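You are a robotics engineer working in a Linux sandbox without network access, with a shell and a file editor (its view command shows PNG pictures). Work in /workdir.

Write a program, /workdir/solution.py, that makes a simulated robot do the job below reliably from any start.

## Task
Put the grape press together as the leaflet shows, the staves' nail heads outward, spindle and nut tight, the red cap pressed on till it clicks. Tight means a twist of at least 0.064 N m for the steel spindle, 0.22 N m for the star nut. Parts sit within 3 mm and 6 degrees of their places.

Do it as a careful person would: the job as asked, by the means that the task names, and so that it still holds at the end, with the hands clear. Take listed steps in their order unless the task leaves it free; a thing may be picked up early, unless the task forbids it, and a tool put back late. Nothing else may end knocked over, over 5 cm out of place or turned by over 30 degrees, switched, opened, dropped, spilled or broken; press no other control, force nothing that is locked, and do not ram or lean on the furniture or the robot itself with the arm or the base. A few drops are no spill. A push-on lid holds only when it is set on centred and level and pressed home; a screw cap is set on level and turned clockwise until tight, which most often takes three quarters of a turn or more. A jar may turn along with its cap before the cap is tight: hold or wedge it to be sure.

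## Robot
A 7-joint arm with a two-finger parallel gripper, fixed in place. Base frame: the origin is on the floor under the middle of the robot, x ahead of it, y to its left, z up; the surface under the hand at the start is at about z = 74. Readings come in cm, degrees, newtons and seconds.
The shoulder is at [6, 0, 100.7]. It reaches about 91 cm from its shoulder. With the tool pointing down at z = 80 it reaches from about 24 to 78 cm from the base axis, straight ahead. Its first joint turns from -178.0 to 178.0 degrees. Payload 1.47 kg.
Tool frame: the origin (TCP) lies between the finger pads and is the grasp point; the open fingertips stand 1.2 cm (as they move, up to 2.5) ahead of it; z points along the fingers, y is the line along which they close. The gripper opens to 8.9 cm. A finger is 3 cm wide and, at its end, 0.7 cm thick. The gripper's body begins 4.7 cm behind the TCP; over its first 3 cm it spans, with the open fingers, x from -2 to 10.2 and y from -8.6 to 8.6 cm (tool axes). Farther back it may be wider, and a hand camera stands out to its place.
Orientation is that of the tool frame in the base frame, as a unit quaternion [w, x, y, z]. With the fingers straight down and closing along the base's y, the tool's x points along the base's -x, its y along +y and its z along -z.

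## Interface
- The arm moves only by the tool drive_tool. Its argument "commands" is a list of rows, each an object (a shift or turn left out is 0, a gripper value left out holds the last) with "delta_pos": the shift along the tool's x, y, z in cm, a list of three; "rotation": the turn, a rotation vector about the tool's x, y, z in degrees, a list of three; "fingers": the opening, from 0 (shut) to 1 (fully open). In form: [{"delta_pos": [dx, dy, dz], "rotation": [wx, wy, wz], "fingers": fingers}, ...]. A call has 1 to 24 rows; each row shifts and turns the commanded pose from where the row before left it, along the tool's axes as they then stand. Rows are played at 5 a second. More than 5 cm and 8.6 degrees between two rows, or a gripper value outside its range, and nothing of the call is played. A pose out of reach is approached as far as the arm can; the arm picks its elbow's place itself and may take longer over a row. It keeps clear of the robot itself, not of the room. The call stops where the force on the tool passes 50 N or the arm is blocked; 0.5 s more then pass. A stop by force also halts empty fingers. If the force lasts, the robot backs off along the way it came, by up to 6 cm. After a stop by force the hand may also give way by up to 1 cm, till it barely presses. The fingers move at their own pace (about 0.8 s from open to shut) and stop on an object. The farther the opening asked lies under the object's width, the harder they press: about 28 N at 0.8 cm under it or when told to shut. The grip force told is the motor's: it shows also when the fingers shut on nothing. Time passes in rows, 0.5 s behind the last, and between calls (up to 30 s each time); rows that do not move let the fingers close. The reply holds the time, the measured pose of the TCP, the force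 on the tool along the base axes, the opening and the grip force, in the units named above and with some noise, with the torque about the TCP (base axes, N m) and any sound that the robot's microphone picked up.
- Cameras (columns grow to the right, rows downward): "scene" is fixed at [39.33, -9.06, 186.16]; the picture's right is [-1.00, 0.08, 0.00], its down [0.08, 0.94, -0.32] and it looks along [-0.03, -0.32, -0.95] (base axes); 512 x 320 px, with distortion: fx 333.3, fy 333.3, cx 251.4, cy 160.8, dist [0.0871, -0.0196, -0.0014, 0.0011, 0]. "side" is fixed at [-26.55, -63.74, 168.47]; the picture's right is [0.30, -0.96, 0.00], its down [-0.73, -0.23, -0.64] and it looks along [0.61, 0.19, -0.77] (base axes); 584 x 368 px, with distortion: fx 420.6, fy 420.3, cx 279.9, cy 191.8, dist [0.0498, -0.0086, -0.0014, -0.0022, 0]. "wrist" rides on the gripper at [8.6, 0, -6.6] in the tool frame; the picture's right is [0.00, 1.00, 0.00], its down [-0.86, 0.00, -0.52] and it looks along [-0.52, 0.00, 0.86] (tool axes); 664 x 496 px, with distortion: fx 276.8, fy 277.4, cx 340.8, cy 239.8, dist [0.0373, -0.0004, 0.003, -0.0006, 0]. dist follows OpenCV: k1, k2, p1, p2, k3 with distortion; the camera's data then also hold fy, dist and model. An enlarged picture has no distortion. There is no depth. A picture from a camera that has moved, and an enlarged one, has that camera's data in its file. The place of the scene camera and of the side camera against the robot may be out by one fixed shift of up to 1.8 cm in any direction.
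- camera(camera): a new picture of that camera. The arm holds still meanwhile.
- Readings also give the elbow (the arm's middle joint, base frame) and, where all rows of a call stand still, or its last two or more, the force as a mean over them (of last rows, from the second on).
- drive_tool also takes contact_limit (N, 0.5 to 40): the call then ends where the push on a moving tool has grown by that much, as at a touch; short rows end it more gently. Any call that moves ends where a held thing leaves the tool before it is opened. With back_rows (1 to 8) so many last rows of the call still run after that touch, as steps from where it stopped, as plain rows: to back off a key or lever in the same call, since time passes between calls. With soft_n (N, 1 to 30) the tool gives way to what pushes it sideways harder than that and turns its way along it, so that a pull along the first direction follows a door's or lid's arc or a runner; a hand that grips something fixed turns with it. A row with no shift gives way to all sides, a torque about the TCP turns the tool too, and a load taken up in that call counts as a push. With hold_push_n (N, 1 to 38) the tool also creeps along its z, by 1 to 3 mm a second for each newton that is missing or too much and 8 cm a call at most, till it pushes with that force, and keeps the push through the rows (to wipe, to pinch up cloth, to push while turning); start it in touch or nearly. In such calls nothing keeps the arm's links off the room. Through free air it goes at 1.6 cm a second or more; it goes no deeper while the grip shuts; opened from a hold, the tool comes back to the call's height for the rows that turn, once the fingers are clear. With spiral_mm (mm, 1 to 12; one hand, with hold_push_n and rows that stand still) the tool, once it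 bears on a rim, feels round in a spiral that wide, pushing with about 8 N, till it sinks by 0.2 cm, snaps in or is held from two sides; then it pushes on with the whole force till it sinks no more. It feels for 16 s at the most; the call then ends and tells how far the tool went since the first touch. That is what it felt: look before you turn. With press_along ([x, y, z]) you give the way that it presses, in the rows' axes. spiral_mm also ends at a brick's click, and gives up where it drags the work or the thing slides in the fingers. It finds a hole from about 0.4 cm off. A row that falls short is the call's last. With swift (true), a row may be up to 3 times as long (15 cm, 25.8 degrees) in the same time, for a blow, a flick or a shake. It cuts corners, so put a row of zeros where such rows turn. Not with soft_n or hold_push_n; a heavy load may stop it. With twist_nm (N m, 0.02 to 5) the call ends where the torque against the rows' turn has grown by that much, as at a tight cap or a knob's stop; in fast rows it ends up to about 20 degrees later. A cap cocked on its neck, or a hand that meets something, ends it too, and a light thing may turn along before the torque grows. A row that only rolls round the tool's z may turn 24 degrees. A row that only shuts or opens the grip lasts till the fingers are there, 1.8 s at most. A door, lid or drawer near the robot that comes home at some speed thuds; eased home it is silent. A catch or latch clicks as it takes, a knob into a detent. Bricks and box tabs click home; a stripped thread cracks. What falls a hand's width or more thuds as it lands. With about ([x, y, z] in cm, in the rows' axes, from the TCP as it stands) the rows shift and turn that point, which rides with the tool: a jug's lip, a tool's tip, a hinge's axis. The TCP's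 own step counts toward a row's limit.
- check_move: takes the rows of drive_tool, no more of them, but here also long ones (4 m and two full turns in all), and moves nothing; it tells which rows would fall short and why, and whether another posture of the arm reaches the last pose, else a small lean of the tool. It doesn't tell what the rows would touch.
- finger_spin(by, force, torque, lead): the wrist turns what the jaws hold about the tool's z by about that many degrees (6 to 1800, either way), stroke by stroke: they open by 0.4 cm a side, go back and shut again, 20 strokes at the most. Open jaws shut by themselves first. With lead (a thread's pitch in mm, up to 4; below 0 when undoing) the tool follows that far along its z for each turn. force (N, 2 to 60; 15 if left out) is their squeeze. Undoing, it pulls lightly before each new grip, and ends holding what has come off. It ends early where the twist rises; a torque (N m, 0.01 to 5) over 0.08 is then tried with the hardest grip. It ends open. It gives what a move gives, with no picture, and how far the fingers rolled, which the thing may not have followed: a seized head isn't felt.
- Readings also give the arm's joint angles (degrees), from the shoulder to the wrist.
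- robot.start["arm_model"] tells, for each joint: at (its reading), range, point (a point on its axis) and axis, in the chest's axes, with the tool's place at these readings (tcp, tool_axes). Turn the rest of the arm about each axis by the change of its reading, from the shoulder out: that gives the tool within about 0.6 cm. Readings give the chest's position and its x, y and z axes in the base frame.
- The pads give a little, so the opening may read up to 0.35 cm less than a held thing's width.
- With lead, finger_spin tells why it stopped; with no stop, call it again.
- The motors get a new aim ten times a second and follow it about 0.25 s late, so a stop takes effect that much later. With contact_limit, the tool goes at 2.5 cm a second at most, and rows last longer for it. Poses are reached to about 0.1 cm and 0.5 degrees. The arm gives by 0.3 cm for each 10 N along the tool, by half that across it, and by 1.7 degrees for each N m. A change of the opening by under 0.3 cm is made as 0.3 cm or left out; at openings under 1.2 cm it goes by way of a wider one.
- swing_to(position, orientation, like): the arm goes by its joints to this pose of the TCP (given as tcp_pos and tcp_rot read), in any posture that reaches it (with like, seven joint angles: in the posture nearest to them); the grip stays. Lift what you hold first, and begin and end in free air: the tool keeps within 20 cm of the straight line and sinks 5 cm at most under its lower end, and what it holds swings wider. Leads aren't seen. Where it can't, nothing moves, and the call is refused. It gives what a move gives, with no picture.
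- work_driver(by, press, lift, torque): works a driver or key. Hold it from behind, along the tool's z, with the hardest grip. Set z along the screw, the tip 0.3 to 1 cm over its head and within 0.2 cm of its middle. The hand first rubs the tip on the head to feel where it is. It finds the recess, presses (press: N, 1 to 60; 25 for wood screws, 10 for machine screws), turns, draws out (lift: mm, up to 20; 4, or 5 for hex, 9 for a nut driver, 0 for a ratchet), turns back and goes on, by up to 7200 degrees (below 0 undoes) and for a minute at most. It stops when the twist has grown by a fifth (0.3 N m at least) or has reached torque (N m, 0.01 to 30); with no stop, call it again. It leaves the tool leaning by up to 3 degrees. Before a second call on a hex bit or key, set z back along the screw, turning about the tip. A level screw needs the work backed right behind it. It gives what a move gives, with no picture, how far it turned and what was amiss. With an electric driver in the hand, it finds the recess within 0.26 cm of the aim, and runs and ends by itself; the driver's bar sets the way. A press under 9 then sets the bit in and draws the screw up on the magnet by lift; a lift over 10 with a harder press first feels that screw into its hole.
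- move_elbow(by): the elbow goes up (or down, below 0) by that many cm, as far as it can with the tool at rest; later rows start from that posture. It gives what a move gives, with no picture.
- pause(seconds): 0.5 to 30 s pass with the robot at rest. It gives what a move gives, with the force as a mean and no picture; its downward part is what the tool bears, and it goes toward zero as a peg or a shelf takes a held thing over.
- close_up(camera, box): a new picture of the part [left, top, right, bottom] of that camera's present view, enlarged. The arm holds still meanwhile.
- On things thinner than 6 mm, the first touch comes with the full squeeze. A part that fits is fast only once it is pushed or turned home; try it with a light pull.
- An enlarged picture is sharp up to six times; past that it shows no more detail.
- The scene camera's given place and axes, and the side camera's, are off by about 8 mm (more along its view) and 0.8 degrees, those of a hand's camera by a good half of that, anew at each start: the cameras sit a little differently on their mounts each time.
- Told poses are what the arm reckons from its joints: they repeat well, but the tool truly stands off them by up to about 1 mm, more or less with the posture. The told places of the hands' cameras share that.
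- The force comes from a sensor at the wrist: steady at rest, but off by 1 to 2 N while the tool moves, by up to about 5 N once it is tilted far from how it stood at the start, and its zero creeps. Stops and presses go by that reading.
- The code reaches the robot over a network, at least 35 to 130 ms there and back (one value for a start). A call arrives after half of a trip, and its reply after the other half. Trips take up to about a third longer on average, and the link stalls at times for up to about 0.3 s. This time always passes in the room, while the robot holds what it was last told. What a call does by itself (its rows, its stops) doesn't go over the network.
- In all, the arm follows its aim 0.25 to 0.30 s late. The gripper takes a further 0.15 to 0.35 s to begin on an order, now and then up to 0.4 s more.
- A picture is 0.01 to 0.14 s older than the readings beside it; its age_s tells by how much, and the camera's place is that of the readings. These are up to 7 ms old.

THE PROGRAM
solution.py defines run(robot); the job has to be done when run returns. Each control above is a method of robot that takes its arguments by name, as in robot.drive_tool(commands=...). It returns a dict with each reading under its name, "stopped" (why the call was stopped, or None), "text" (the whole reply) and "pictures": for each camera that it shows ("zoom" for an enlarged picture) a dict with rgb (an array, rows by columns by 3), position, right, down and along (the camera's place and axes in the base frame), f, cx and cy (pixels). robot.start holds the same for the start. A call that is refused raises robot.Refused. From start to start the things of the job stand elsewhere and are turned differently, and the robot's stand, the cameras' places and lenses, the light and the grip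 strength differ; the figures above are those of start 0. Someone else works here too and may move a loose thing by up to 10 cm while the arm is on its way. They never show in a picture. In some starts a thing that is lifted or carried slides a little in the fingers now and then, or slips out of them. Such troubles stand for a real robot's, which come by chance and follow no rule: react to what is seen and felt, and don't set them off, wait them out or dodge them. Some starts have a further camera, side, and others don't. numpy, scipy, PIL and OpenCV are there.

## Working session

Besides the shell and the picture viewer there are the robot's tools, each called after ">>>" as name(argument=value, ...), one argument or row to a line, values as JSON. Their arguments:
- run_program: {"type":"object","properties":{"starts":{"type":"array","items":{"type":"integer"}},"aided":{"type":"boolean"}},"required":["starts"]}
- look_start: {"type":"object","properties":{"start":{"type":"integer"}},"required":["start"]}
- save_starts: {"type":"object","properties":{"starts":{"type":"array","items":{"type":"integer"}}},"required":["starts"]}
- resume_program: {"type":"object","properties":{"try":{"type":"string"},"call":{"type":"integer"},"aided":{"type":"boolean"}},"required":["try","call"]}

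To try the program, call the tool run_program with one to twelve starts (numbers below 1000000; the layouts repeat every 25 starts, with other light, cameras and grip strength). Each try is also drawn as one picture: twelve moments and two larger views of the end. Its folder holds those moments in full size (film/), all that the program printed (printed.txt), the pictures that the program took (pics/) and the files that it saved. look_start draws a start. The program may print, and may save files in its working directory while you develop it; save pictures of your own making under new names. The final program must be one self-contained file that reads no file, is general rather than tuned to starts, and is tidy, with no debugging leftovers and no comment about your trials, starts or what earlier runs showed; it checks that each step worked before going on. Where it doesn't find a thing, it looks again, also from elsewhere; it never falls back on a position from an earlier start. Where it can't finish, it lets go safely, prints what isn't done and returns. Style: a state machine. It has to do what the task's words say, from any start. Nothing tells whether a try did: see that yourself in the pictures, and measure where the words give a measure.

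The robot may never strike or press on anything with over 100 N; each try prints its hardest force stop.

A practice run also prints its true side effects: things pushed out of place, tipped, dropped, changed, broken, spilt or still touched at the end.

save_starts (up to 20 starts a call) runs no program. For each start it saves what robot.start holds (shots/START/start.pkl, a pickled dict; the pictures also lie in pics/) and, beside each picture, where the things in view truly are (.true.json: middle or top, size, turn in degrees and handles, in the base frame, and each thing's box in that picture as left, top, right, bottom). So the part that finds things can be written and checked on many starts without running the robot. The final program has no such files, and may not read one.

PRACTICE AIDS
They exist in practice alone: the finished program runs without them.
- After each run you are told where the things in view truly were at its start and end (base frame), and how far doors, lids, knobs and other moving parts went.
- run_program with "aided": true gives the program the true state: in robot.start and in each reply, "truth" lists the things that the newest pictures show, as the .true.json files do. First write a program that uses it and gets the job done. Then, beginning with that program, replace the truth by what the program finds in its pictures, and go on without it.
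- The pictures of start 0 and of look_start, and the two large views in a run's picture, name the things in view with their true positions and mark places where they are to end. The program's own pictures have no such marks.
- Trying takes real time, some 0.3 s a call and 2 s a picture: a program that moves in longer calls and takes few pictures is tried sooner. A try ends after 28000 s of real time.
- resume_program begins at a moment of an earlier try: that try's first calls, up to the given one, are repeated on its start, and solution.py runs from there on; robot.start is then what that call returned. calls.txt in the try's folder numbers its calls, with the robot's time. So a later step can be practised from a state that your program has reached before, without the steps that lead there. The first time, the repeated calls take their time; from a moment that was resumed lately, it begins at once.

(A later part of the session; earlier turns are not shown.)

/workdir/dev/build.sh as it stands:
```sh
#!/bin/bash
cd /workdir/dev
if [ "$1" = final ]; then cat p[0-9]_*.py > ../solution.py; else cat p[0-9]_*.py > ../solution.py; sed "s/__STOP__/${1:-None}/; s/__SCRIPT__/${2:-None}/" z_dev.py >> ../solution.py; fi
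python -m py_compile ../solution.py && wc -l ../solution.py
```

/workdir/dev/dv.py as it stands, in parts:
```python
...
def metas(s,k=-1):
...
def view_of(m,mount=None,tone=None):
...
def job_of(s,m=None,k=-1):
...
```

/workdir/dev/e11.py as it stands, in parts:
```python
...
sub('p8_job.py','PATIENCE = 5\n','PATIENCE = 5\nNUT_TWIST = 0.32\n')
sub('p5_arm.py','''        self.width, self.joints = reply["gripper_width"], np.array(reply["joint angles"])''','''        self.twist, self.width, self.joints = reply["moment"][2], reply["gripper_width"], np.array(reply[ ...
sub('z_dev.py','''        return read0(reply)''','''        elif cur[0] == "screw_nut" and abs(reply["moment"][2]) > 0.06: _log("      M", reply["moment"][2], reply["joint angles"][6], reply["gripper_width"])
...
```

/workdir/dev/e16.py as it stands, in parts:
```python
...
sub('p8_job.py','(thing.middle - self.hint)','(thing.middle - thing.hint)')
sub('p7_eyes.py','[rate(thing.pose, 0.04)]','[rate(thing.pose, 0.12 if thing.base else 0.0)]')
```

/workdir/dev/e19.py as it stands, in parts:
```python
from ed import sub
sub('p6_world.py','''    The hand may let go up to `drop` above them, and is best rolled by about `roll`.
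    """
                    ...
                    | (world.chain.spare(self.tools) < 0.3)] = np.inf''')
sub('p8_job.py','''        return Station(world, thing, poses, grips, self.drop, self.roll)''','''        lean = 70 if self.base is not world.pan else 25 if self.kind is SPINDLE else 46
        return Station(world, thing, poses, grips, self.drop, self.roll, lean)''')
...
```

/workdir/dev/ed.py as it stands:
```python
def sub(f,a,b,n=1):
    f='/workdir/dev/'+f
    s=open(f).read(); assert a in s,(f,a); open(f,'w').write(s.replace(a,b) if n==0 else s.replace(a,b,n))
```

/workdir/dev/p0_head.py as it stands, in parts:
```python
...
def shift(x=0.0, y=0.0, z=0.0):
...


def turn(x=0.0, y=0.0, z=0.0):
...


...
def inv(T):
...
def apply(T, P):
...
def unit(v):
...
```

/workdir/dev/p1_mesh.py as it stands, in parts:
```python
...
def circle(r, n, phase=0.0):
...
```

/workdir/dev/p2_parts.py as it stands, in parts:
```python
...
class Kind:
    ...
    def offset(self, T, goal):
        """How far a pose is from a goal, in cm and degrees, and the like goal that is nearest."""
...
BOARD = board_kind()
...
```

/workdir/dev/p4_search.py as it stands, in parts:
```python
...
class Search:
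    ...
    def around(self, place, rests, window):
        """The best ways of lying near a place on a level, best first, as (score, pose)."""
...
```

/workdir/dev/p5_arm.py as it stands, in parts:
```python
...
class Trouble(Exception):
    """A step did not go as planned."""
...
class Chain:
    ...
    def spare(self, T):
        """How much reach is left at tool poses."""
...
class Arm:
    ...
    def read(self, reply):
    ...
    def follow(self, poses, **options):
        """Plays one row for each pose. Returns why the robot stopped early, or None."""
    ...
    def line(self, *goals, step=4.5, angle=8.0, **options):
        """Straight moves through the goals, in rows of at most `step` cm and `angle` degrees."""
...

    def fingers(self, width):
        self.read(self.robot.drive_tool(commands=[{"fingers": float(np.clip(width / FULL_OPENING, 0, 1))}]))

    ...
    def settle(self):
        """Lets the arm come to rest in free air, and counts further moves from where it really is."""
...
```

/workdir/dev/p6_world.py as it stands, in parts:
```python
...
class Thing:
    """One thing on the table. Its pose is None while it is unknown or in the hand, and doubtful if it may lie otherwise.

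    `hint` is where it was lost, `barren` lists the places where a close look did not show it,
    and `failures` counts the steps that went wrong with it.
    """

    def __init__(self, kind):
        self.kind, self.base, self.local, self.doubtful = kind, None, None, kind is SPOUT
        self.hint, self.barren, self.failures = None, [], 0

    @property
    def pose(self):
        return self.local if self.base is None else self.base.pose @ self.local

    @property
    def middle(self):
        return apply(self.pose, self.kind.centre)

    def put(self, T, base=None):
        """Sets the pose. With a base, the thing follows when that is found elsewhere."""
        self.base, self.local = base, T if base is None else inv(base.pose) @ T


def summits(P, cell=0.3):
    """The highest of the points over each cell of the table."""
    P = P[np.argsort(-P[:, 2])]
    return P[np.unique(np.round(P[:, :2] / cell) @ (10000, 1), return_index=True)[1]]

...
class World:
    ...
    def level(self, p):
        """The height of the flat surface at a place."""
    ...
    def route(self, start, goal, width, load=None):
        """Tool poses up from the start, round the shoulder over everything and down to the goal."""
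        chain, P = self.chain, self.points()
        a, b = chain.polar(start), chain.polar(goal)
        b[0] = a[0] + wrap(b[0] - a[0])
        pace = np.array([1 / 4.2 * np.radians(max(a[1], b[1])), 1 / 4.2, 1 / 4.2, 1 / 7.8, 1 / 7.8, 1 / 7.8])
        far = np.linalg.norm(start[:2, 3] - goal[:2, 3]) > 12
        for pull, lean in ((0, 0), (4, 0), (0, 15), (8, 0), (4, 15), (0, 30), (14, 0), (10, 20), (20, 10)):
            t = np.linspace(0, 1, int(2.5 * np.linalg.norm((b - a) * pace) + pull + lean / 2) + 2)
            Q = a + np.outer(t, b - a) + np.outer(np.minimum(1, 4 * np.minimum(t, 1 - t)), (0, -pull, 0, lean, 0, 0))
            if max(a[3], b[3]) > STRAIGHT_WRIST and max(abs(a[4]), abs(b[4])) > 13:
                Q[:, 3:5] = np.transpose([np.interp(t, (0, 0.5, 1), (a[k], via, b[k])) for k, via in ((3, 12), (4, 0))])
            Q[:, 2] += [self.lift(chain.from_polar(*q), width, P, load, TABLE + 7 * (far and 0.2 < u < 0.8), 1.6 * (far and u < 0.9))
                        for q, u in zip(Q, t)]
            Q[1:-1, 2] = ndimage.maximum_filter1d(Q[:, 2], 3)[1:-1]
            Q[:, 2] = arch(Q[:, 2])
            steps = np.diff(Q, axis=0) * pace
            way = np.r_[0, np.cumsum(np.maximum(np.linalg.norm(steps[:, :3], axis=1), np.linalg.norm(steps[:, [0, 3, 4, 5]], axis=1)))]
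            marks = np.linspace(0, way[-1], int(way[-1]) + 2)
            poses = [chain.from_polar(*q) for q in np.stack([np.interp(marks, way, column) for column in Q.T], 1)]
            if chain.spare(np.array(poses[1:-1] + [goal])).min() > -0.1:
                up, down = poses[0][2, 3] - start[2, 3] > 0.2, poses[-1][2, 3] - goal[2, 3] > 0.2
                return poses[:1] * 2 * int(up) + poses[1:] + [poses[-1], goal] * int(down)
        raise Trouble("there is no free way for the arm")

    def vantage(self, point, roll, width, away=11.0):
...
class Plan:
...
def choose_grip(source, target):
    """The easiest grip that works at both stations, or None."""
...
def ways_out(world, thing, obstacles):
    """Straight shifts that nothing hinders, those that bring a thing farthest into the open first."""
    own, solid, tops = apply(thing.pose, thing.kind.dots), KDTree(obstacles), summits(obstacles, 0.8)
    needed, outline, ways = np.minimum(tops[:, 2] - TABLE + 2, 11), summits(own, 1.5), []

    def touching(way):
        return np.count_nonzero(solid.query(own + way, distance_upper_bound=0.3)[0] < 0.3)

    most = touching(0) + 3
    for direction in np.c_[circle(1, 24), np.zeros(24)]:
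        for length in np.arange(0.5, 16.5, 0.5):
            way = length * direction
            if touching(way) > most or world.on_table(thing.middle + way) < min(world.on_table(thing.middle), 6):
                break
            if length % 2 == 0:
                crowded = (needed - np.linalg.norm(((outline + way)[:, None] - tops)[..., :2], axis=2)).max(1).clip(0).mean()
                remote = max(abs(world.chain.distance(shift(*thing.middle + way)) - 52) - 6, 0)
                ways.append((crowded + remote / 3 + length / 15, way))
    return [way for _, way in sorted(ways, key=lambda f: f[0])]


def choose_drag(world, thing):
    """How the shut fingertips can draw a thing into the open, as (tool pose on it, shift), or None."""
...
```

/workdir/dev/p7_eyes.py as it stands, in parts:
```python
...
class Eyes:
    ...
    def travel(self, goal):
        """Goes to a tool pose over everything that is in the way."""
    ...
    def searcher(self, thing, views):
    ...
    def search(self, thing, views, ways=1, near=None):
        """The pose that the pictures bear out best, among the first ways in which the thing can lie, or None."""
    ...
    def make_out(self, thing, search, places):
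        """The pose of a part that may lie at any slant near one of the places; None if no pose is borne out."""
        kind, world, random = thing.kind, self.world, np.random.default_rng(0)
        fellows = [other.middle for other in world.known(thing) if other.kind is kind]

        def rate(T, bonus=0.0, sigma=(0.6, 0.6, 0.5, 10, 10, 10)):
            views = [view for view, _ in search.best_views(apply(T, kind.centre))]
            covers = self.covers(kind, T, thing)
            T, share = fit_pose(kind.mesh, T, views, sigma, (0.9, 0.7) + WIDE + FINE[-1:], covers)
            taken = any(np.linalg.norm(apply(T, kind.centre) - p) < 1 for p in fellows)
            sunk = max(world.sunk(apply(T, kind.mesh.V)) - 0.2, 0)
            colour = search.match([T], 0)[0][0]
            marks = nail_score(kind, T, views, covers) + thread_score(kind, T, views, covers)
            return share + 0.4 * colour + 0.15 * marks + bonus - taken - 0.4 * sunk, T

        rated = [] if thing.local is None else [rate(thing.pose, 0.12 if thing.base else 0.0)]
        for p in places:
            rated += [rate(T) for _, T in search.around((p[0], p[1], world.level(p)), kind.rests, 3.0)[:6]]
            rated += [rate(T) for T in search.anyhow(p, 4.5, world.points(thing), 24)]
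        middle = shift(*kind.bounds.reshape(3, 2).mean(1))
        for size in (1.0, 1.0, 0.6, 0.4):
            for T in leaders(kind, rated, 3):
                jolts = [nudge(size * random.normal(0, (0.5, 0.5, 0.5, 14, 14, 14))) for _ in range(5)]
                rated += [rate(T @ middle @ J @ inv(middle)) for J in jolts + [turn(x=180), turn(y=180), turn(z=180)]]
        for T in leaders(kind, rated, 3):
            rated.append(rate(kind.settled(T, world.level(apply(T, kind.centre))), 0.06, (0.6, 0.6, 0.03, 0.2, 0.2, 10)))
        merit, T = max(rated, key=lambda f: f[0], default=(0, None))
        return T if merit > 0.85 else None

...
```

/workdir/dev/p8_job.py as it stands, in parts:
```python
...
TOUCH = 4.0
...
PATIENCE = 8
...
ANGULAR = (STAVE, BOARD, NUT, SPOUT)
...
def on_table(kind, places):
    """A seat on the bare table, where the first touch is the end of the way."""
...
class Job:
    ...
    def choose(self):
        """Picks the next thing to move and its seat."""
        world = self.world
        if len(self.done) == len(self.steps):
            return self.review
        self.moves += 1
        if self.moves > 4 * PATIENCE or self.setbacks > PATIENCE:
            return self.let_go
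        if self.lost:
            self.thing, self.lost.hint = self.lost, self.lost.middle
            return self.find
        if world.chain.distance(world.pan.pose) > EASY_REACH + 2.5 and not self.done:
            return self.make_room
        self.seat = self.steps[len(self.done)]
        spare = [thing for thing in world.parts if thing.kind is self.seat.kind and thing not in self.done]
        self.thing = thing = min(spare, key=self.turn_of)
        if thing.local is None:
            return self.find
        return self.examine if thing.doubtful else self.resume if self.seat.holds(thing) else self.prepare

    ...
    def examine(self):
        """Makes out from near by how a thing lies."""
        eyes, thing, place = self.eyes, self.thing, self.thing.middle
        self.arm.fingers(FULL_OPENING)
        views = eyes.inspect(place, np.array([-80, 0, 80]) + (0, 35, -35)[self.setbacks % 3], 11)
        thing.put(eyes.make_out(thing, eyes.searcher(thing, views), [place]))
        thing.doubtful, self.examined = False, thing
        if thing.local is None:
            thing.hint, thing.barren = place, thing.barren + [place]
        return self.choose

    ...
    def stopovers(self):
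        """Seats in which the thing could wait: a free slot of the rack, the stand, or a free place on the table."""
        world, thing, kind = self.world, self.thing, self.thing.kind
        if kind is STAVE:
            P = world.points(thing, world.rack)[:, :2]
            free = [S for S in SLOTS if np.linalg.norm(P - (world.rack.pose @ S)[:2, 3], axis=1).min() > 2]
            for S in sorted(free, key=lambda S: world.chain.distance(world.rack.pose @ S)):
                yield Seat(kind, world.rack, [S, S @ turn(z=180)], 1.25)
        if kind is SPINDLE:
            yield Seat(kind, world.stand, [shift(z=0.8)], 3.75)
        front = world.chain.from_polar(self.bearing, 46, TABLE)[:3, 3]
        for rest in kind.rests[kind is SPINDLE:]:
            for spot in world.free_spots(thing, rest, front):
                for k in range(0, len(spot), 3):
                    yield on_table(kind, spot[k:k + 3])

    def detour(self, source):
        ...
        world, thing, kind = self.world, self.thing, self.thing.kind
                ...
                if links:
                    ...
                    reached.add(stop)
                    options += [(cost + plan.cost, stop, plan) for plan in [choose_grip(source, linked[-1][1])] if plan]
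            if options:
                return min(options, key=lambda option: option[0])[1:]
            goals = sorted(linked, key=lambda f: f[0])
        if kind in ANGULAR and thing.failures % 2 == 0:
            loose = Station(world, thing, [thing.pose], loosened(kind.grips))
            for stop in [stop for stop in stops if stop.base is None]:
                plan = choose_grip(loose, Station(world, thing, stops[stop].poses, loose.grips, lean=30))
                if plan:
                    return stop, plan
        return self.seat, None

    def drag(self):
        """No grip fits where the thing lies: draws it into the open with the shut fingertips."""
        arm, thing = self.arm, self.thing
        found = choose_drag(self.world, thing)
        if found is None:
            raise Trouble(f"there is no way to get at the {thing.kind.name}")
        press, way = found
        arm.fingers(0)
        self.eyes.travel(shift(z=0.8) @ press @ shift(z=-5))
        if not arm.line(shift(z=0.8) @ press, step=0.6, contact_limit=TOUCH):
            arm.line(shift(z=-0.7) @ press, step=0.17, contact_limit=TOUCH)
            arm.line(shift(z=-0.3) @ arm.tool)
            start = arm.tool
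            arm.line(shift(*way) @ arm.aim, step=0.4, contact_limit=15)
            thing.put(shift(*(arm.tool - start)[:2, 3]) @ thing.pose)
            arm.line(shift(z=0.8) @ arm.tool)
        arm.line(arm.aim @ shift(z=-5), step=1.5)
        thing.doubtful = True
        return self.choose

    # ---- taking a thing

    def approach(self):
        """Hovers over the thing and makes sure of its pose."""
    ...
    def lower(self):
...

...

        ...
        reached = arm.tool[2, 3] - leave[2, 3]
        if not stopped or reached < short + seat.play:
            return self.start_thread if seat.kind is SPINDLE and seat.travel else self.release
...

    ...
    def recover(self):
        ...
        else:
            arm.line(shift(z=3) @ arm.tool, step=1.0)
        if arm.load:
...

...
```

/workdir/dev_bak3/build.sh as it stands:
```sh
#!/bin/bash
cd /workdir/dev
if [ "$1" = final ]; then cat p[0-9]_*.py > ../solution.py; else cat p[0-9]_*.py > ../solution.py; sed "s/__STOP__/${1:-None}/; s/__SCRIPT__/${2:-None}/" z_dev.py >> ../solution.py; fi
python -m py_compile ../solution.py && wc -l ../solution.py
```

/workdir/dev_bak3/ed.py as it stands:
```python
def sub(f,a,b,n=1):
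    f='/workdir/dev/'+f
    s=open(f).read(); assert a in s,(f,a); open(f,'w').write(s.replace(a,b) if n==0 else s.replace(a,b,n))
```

```bash
cd /workdir/dev; cat > /tmp/e.py <<'EOF'
import sys; sys.path.insert(0,'/workdir/dev')
from ed import sub
# release once well inside
sub('p8_job.py','if not stopped or reached < short + seat.play:','if not stopped or reached < max(short + seat.play, seat.drop):')
sub('p8_job.py','[S, S @ turn(z=180)], 1.25)','[S, S @ turn(z=180)], 1.25, drop=0.85)')
# route: last resort
sub('p6_world.py','''        far = np.linalg.norm(start[:2, 3] - goal[:2, 3]) > 12
''','''        far, best = np.linalg.norm(start[:2, 3] - goal[:2, 3]) > 12, (-1.3, None)
''')
sub('p6_world.py','''            if chain.spare(np.array(poses[1:-1] + [goal])).min() > -0.1:
                up, down = poses[0][2, 3] - start[2, 3] > 0.2, poses[-1][2, 3] - goal[2, 3] > 0.2
                return poses[:1] * 2 * int(up) + poses[1:] + [poses[-1], goal] * int(down)
        raise Trouble("there is no free way for the arm")
''','''            spare = chain.spare(np.array(poses[1:-1] + [goal])).min()
            if spare > best[0] + 0.05:
                best = spare, poses
            if spare > -0.1:
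                break
        poses = best[1]
        if poses is None:
            raise Trouble("there is no free way for the arm")
        up, down = poses[0][2, 3] - start[2, 3] > 0.2, poses[-1][2, 3] - goal[2, 3] > 0.2
        return poses[:1] * 2 * int(up) + poses[1:] + [poses[-1], goal] * int(down)
''')
sub('p5_arm.py','''    def fingers(self, width):''','''    def back_off(self):
        """Goes a little straight up, as far as the reach allows."""
        self.line(shift(z=np.clip(2 * self.chain.spare(self.tool), 0, 3)) @ self.tool, step=1.0)

    def fingers(self, width):''')
sub('p8_job.py','arm.line(shift(z=3) @ arm.tool, step=1.0)','arm.back_off()',0)
# loose grips and drags by turns
sub('p6_world.py','''    `hint` is where it was lost, `barren` lists the places where a close look did not show it,
    and `failures` counts the steps that went wrong with it.''','''    `hint` is where it was lost, `barren` lists the places where a close look did not show it, `failures` counts
    the steps that went wrong with it, and `makeshifts` lists where it was dragged, or gripped askew, and by what shift.''')
sub('p6_world.py','self.hint, self.barren, self.failures = None, [], 0','self.hint, self.barren, self.failures, self.makeshifts = None, [], 0, []')
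sub('p8_job.py','''        if kind in ANGULAR and thing.failures % 2 == 0:
''','''        if kind in ANGULAR and len(thing.makeshifts) % 2 == 0:
''')
sub('p8_job.py','''                if plan:
                    return stop, plan
        return self.seat, None
''','''                if plan:
                    thing.makeshifts.append((thing.middle, np.zeros(3)))
                    return stop, plan
        return self.seat, None
''')
s=open('p8_job.py').read()
i=s.index('    def drag(self)'); j=s.index('    # ---- taking a thing')
s=s[:i]+'''    def drag(self):
        """No grip fits where the thing lies: draws it into the open with the shut fingertips."""
        arm, thing = self.arm, self.thing
        press, way = choose_drag(self.world, thing) or (None, np.zeros(3))
        thing.makeshifts.append((thing.middle, way))
        if press is None:
            thing.lose(thing.middle)
            raise Trouble(f"there is no way to get at the {thing.kind.name}")
        arm.fingers(0)
        self.eyes.travel(shift(z=0.8) @ press @ shift(z=-5))
        if not arm.line(shift(z=0.8) @ press, step=0.6, contact_limit=TOUCH):
            arm.settle()
            push = float(np.clip(5 + arm.force[2], 1, 10))
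            arm.line(shift(z=-0.7) @ press, step=0.17, contact_limit=TOUCH)
            start = arm.tool
            arm.line(start, shift(*way) @ start, step=0.35, contact_limit=15, hold_push_n=push, press_along=(-start[2, :3]).tolist())
            thing.put(shift(*(arm.tool - start)[:2, 3]) @ thing.pose)
            arm.line(shift(z=max(start[2, 3] - arm.tool[2, 3], 0) + 0.8) @ arm.tool, step=1.0)
        arm.line(arm.aim @ shift(z=-5), step=1.5)
        thing.doubtful = True
        return self.choose

'''+s[j:]
open('p8_job.py','w').write(s)
sub('p6_world.py','''        self.base, self.local = base, T if base is None else inv(base.pose) @ T
''','''        self.base, self.local = base, T if base is None else inv(base.pose) @ T

    def lose(self, place):
        """Notes that the thing is not at a place, but likely near it."""
        self.put(None)
        self.hint, self.barren = place, self.barren + [place]
''')
sub('p8_job.py','''        thing.put(eyes.make_out(thing, eyes.searcher(thing, views), [place]))
        thing.doubtful, self.examined = False, thing
        if thing.local is None:
            thing.hint, thing.barren = place, thing.barren + [place]
''','''        for base in (self.world.rack, self.world.pan):
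            if np.linalg.norm((base.middle - place)[:2]) < 18:
                eyes.follow(base, views)
        thing.put(eyes.make_out(thing, eyes.searcher(thing, views), [place]))
        thing.doubtful, self.examined = False, thing
        if thing.local is None:
            thing.lose(place)
''')
sub('p6_world.py','''    most = touching(0) + 3
    for direction in np.c_[circle(1, 24), np.zeros(24)]:
        for length in np.arange(0.5, 16.5, 0.5):
''','''    most = touching(0) + 3
    tried = [unit(way) for place, way in thing.makeshifts if np.linalg.norm(place - thing.middle) < 1.5]
    for direction in np.c_[circle(1, 24), np.zeros(24)]:
        if any(direction @ old > 0.75 for old in tried):
            continue
        for length in np.arange(0.5, 16.5, 0.5):
''')
sub('p6_world.py','"""Straight shifts that nothing hinders, those','"""Straight shifts that nothing hinders and that have not been tried, those')
sub('p7_eyes.py','''            taken = any(np.linalg.norm(apply(T, kind.centre) - p) < 1 for p in fellows)
''','''            middle = apply(T, kind.centre)
            barred = world.on_table(middle) < 0.5 or any(np.linalg.norm(middle - p) < 1 for p in fellows)
''')
sub('p7_eyes.py','+ bonus - taken - 0.4','+ bonus - barred - 0.4')
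sub('p7_eyes.py','''            rated += [rate(T) for _, T in search.around((p[0], p[1], world.level(p)), kind.rests, 3.0)[:6]]
''','''            for floor in {world.level(p + (x, y, 0)) for x, y in product((-3, 0, 3), repeat=2)}:
                rated += [rate(T) for _, T in search.around((p[0], p[1], floor), kind.rests, 3.0)[:6]]
''')
sub('p8_job.py','self.moves > 4 * PATIENCE','self.moves > 8 * PATIENCE')
EOF
python /tmp/e.py; cat t28.py; sed -n 1,30p t30.py
```

```text
from dv import *
import time
RUNS={s:(f'023_start{s}' if s!=4 else '022_start4') for s in range(12)}
def fresh(s):
    M=metas(RUNS[s]); n=min(k for k in M if M[k]['state'] not in('survey','calibrate','identify'))
    job=job_of(RUNS[s],M[n]); job.restart=job.choose; w=job.world
    if s==3: w.parts[4].put(next(m['things'][8][0] for m in M.values() if m['things'][8][0] is not None))
    if s in (2,6,11):
        ns=[n for n in M if M[n]['state']=='examine' and M[n]['thing']==13][-3:]; j=job_of(RUNS[s],M[ns[-1]]); th=j.world.parts[9]
        w.parts[9].put(j.eyes.make_out(th,j.eyes.searcher(th,[view_of(M[n]) for n in ns]),[th.middle]))
    return job
def dry(job,upto=99,verbose=False):
    w=job.world; c=w.chain; at=c.from_polar(job.bearing,40,112,31); out=[]
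    while len(job.done)<min(upto,len(job.steps)):
        t=time.time()
        for p in w.parts: p.doubtful=False
        try:
            st=job.choose()
            while st.__name__ not in('approach','find','let_go'): st=st()
            if st.__name__!='approach': out.append(st.__name__.upper()+' '+job.thing.kind.name); break
            p,th,seat=job.plan,job.thing,job.seat
            hover=w.hover(p.take,p.opening); w.route(hover,shift(z=max(w.lift(p.take,p.opening,w.points()),2))@p.take,p.opening)
            r=w.route(at,hover,p.opening)
            if th is w.pan: out.append(f'SLIDE {np.linalg.norm((p.leave-p.take)[:2,3]):.1f}'); th.put(p.target); job.moves=0; at=p.leave; continue
            th.put(None); load=(th.kind,inv(p.grip))
            r=w.route(shift(z=2)@p.take,shift(z=max(w.lift(p.leave,p.width,w.points(),load),seat.mouth+2))@p.leave,p.width,load)
            th.put(shift(z=-seat.travel)@p.target,seat.base); at=shift(z=6)@p.leave
            a,b=c.polar(p.take).round().astype(int),c.polar(p.leave).round().astype(int)
            out.append(th.kind.name.split()[-1][:4]+('' if seat.base is w.pan else '>'+(seat.base.kind.name if seat.base else '%d'%tilt_of(p.target)))+('~' if p.loose else '')+(f'(w{p.width:.1f} {a[3]},{a[4]}|{b[3]},{b[4]})' if verbose or max(abs(np.r_[a[3:5],b[3:5]]))>3 else '')+(f'[{time.time()-t:.0f}s]' if time.time()-t>6 else ''))
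            if seat.base is w.pan: job.done.append(th); job.moves=0
            if job.moves>5: out.append('LOOP'); break
        except Trouble as e: out.append(f'TROUBLE {e} [{time.time()-t:.0f}s]'); break
    return out
if __name__=='__main__':
  for n in map(int,sys.argv[1:]):
    t=time.time(); job=fresh(n); print(n,round(float(job.world.chain.distance(job.world.pan.pose)),1),' '.join(dry(job)).replace('stav stav stav stav stav','5st'),round(time.time()-t),flush=True)
from t28 import *
import copy
s=int(sys.argv[1]); rng=np.random.default_rng(s)
for name in sys.argv[2:]:
    kind=globals()[name]; job=fresh(s); w=job.world
    step=[k for k,x in enumerate(job.steps) if x.kind is kind][0]+(3 if kind is STAVE else 0)
    for seat in job.steps[:step]:
        th=min([t for t in w.parts if t.kind is seat.kind and t not in job.done],key=job.turn_of); th.put(shift(z=-seat.travel)@seat.frame@seat.places[0],seat.base); job.done.append(th)
    th=min([t for t in w.parts if t.kind is kind and t not in job.done],key=job.turn_of); home=th.middle
    for rest in kind.rests:
        if tilt_of(rest)<1 and kind not in(STAVE,SPINDLE): continue
        for k in range(2):
            job.done[step:]=[]; job.moves=0; th.put(None); th.put(shift(*home)); spot=w.free_spots(th,rest,home)[k]; th.put(spot[rng.integers(len(spot))])
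            print(name,(-rest[2,:3]).round(1),' '.join(dry(job,step+1,True)),flush=True)
```

```bash
cd /workdir/dev; cat > t41.py <<'EOF'
from dv import *
import glob
for d in sorted(glob.glob('/workdir/runs/0[23][690]_start*'))[int(sys.argv[1])::2]:
    r=os.path.basename(d)
    if r[:3]=='020': continue
    M=metas(r); n=min(k for k in M if M[k]['state'] not in('survey','calibrate','identify','gauge')); job=job_of(r,M[n]); w=job.world
    views=[view_of(M[k],M[n]['mount'],M[n]['tone']) for k in M if M[k]['state'] in('survey','identify')]
    old=[t.pose for t in w.parts[2:4]]
    for t in [*w.parts[2:10],w.stand,w.parts[0]]: t.put(None)
    out=[]
    for t in w.parts[2:4]:
        T=job.eyes.search(t,views,1); t.put(T); out.append(None if T is None else min(BOARD.offset(T,U)[:2] for U in old))
    print(r,np.round(out,1).tolist() if None not in out else out,flush=True)
EOF
export OMP_NUM_THREADS=1 OPENBLAS_NUM_THREADS=1; ( (timeout 560 python t41.py 0; timeout 500 python t28.py 0 1 2 3 4 5 ) > /tmp/a.txt 2>&1 &); timeout 560 python t41.py 1; timeout 450 python t28.py 6 7 8 9 10 11; sleep 5; cat /tmp/a.txt
```

```text
026_start51 [[0.0, 0.5], [0.0, 0.0]]
026_start55 [[0.0, 0.2], [0.0, 0.2]]
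026_start60 [[0.0, 0.0], [0.0, 1.1]]
029_start77 [[0.0, 0.0], [0.0, 0.2]]
029_start81 [[0.0, 0.0], [0.0, 0.0]]
029_start84 [[0.0, 0.2], [0.0, 0.3]]
030_start101 [[0.0, 0.4], [0.0, 0.0]]
030_start103 [[0.0, 0.0], [0.0, 0.2]]
030_start105 [[0.0, 0.6], [0.0, 0.5]]
030_start109 [[0.0, 0.2], [0.0, 0.5]]
6 56.1 spin grid(w2.2 36,-5|36,-2)[13s] 5st 5st hoop boar boar plat nut cap cup spou>0(w5.6 -31,-15|3,30)[15s] spou 57
7 54.8 spin grid(w2.2 35,6|36,-3)[19s] 5st 5st hoop(w1.0 10,1|2,10) boar>0 boar boar plat nut cap cup spou(w2.5 -18,-14|0,0) 42
8 63.0 spin grid(w2.2 36,-2|36,-4)[8s] stav stav(w0.8 6,8|4,-9) stav(w0.8 -5,-9|6,8) stav(w0.8 5,8|9,-5) 5st stav hoop boar boar plat nut cap cup spou(w2.5 -9,9|1,-10) 33
9 59.4 spin grid(w2.2 19,-31|36,4)[15s] 5st stav stav stav(w0.8 6,8|8,6) stav(w0.8 10,17|-8,18) stav(w0.8 22,33|10,39) hoop boar boar(w4.0 3,10|-10,2) plat nut cap cup spou(w2.5 -16,-17|0,0) 29
10 67.6 hoop>0 cap>0 SLIDE 6.7 spin grid(w2.2 36,-1|36,-6)[15s] 5st stav stav(w0.8 5,9|-9,4) stav(w0.8 5,9|7,7) stav(w0.8 13,27|-15,26) stav(w0.8 19,35|7,39) hoop boar boar plat nut cap cup spou(w2.5 8,-21|0,0) 34
11 60.3 spin grid(w2.2 36,-4|35,-6)[11s] 5st stav stav stav stav>rack(w2.8 10,-1|10,-1)[13s] stav stav>0(w2.8 10,-1|9,5)[7s] stav hoop boar boar(w4.0 27,-13|29,6) plat nut cap cup(w5.5 10,-1|8,-6) spou(w2.5 12,-2|0,0) 67
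026_start50 [[0.0, 0.0], [0.0, 0.0]]
026_start52 [[0.0, 0.2], [0.0, 0.6]]
026_start56 [[0.0, 0.0], [0.0, 0.3]]
029_start75 [[0.0, 0.0], [0.0, 0.2]]
029_start78 [[0.0, 0.0], [0.0, 0.0]]
029_start83 [[0.0, 0.0], [0.0, 0.0]]
030_start100 [[0.0, 0.0], [0.0, 0.2]]
030_start102 [[0.0, 0.0], [0.0, 0.0]]
030_start104 [[0.0, 0.0], [0.0, 0.0]]
Traceback (most recent call last):
  File "/workdir/dev/t41.py", line 12, in <module>
    T=job.eyes.search(t,views,1); t.put(T); out.append(None if T is None else min(BOARD.offset(T,U)[:2] for U in old))
                                                                              ~~~^^^^^^^^^^^^^^^^^^^^^^^^^^^^^^^^^^^^
  File "/workdir/dev/t41.py", line 12, in <genexpr>
    T=job.eyes.search(t,views,1); t.put(T); out.append(None if T is None else min(BOARD.offset(T,U)[:2] for U in old))
                                                                                  ~~~~~~~~~~~~^^^^^
  File "/workdir/dev/p2_parts.py", line 102, in offset
    likes = [goal @ S for S in self.same]
             ~~~~~^~~
ValueError: matmul: Input operand 0 does not have enough dimensions (has 0, gufunc core with signature (n?,k),(k,m?)->(n?,m?) requires 1)
0 63.1 spin grid(w2.2 36,-1|36,-3)[10s] stav stav(w0.8 5,9|5,-9) stav(w0.8 -4,-9|6,8) 5st stav(w0.8 3,9|-6,8) stav(w0.8 12,28|2,30) hoop boar(w4.0 9,5|10,-1) boar>0(w4.0 30,0|19,-23) boar plat nut cap cup spou>22(w2.5 35,-13|37,4)[7s] spou(w2.5 -23,-2|0,0) 34
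1 69.5 hoop>0 plat>0 nut>0 SLIDE 8.8 spin grid(w2.2 36,3|36,-4) 5st stav stav stav(w0.8 2,10|7,7) stav>0(w2.8 20,-2|20,1)[14s] stav stav>rack(w2.8 20,-3|20,-2)[14s] stav hoop boar boar>0(w1.4 38,13|22,-33) boar plat nut cap cup spou>0(w2.5 7,-2|29,6)[22s] spou 73
2 62.7 spin grid(w2.2 36,-6|36,5)[15s] stav stav(w0.8 4,9|4,-9) stav(w0.8 -3,-9|7,7) stav(w0.8 4,9|8,-6) 5st stav hoop boar boar>0(w1.4 19,-7|20,-2) boar plat nut cap cup spou>0(w5.6 29,5|20,-3)[10s] spou 67
3 61.3 spin grid(w2.2 36,6|35,6)[16s] 5st stav stav stav(w0.8 6,8|8,6) stav(w0.8 6,8|-5,9) stav(w0.8 18,24|6,29) hoop boar boar>0(w1.4 19,6|17,-11) boar plat nut cap cup spou(w2.5 16,-17|0,0) 35
4 53.1 spin grid(w2.2 36,-6|36,3)[13s] 5st stav stav stav stav(w0.8 11,28|-12,28) stav(w0.8 13,27|9,29) hoop boar boar plat nut cap cup spou>22(w2.5 5,-5|7,-1)[15s] spou(w2.5 -23,2|0,0) 46
```

```bash
cd /workdir/dev; cat > /tmp/e.py <<'EOF'
import sys; sys.path.insert(0,'/workdir/dev')
from ed import sub
sub('p8_job.py','''                    options += [(cost + plan.cost, stop, plan) for plan in [choose_grip(source, linked[-1][1])] if plan]
''','''                    plan = choose_grip(source, linked[-1][1])
                    if plan:
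                        options.append((cost + plan.cost + 2 * (stop.base is None), stop, plan))
''')
EOF
python /tmp/e.py; cp -r /workdir/dev /workdir/dev_bak4; ./build.sh None "[-1,-2,3,4,5,6,-7,8,9,10,11,12,-13,-14,-15,-16,-17,-18,-19,-20]"
```

```text
2367 ../solution.py
```

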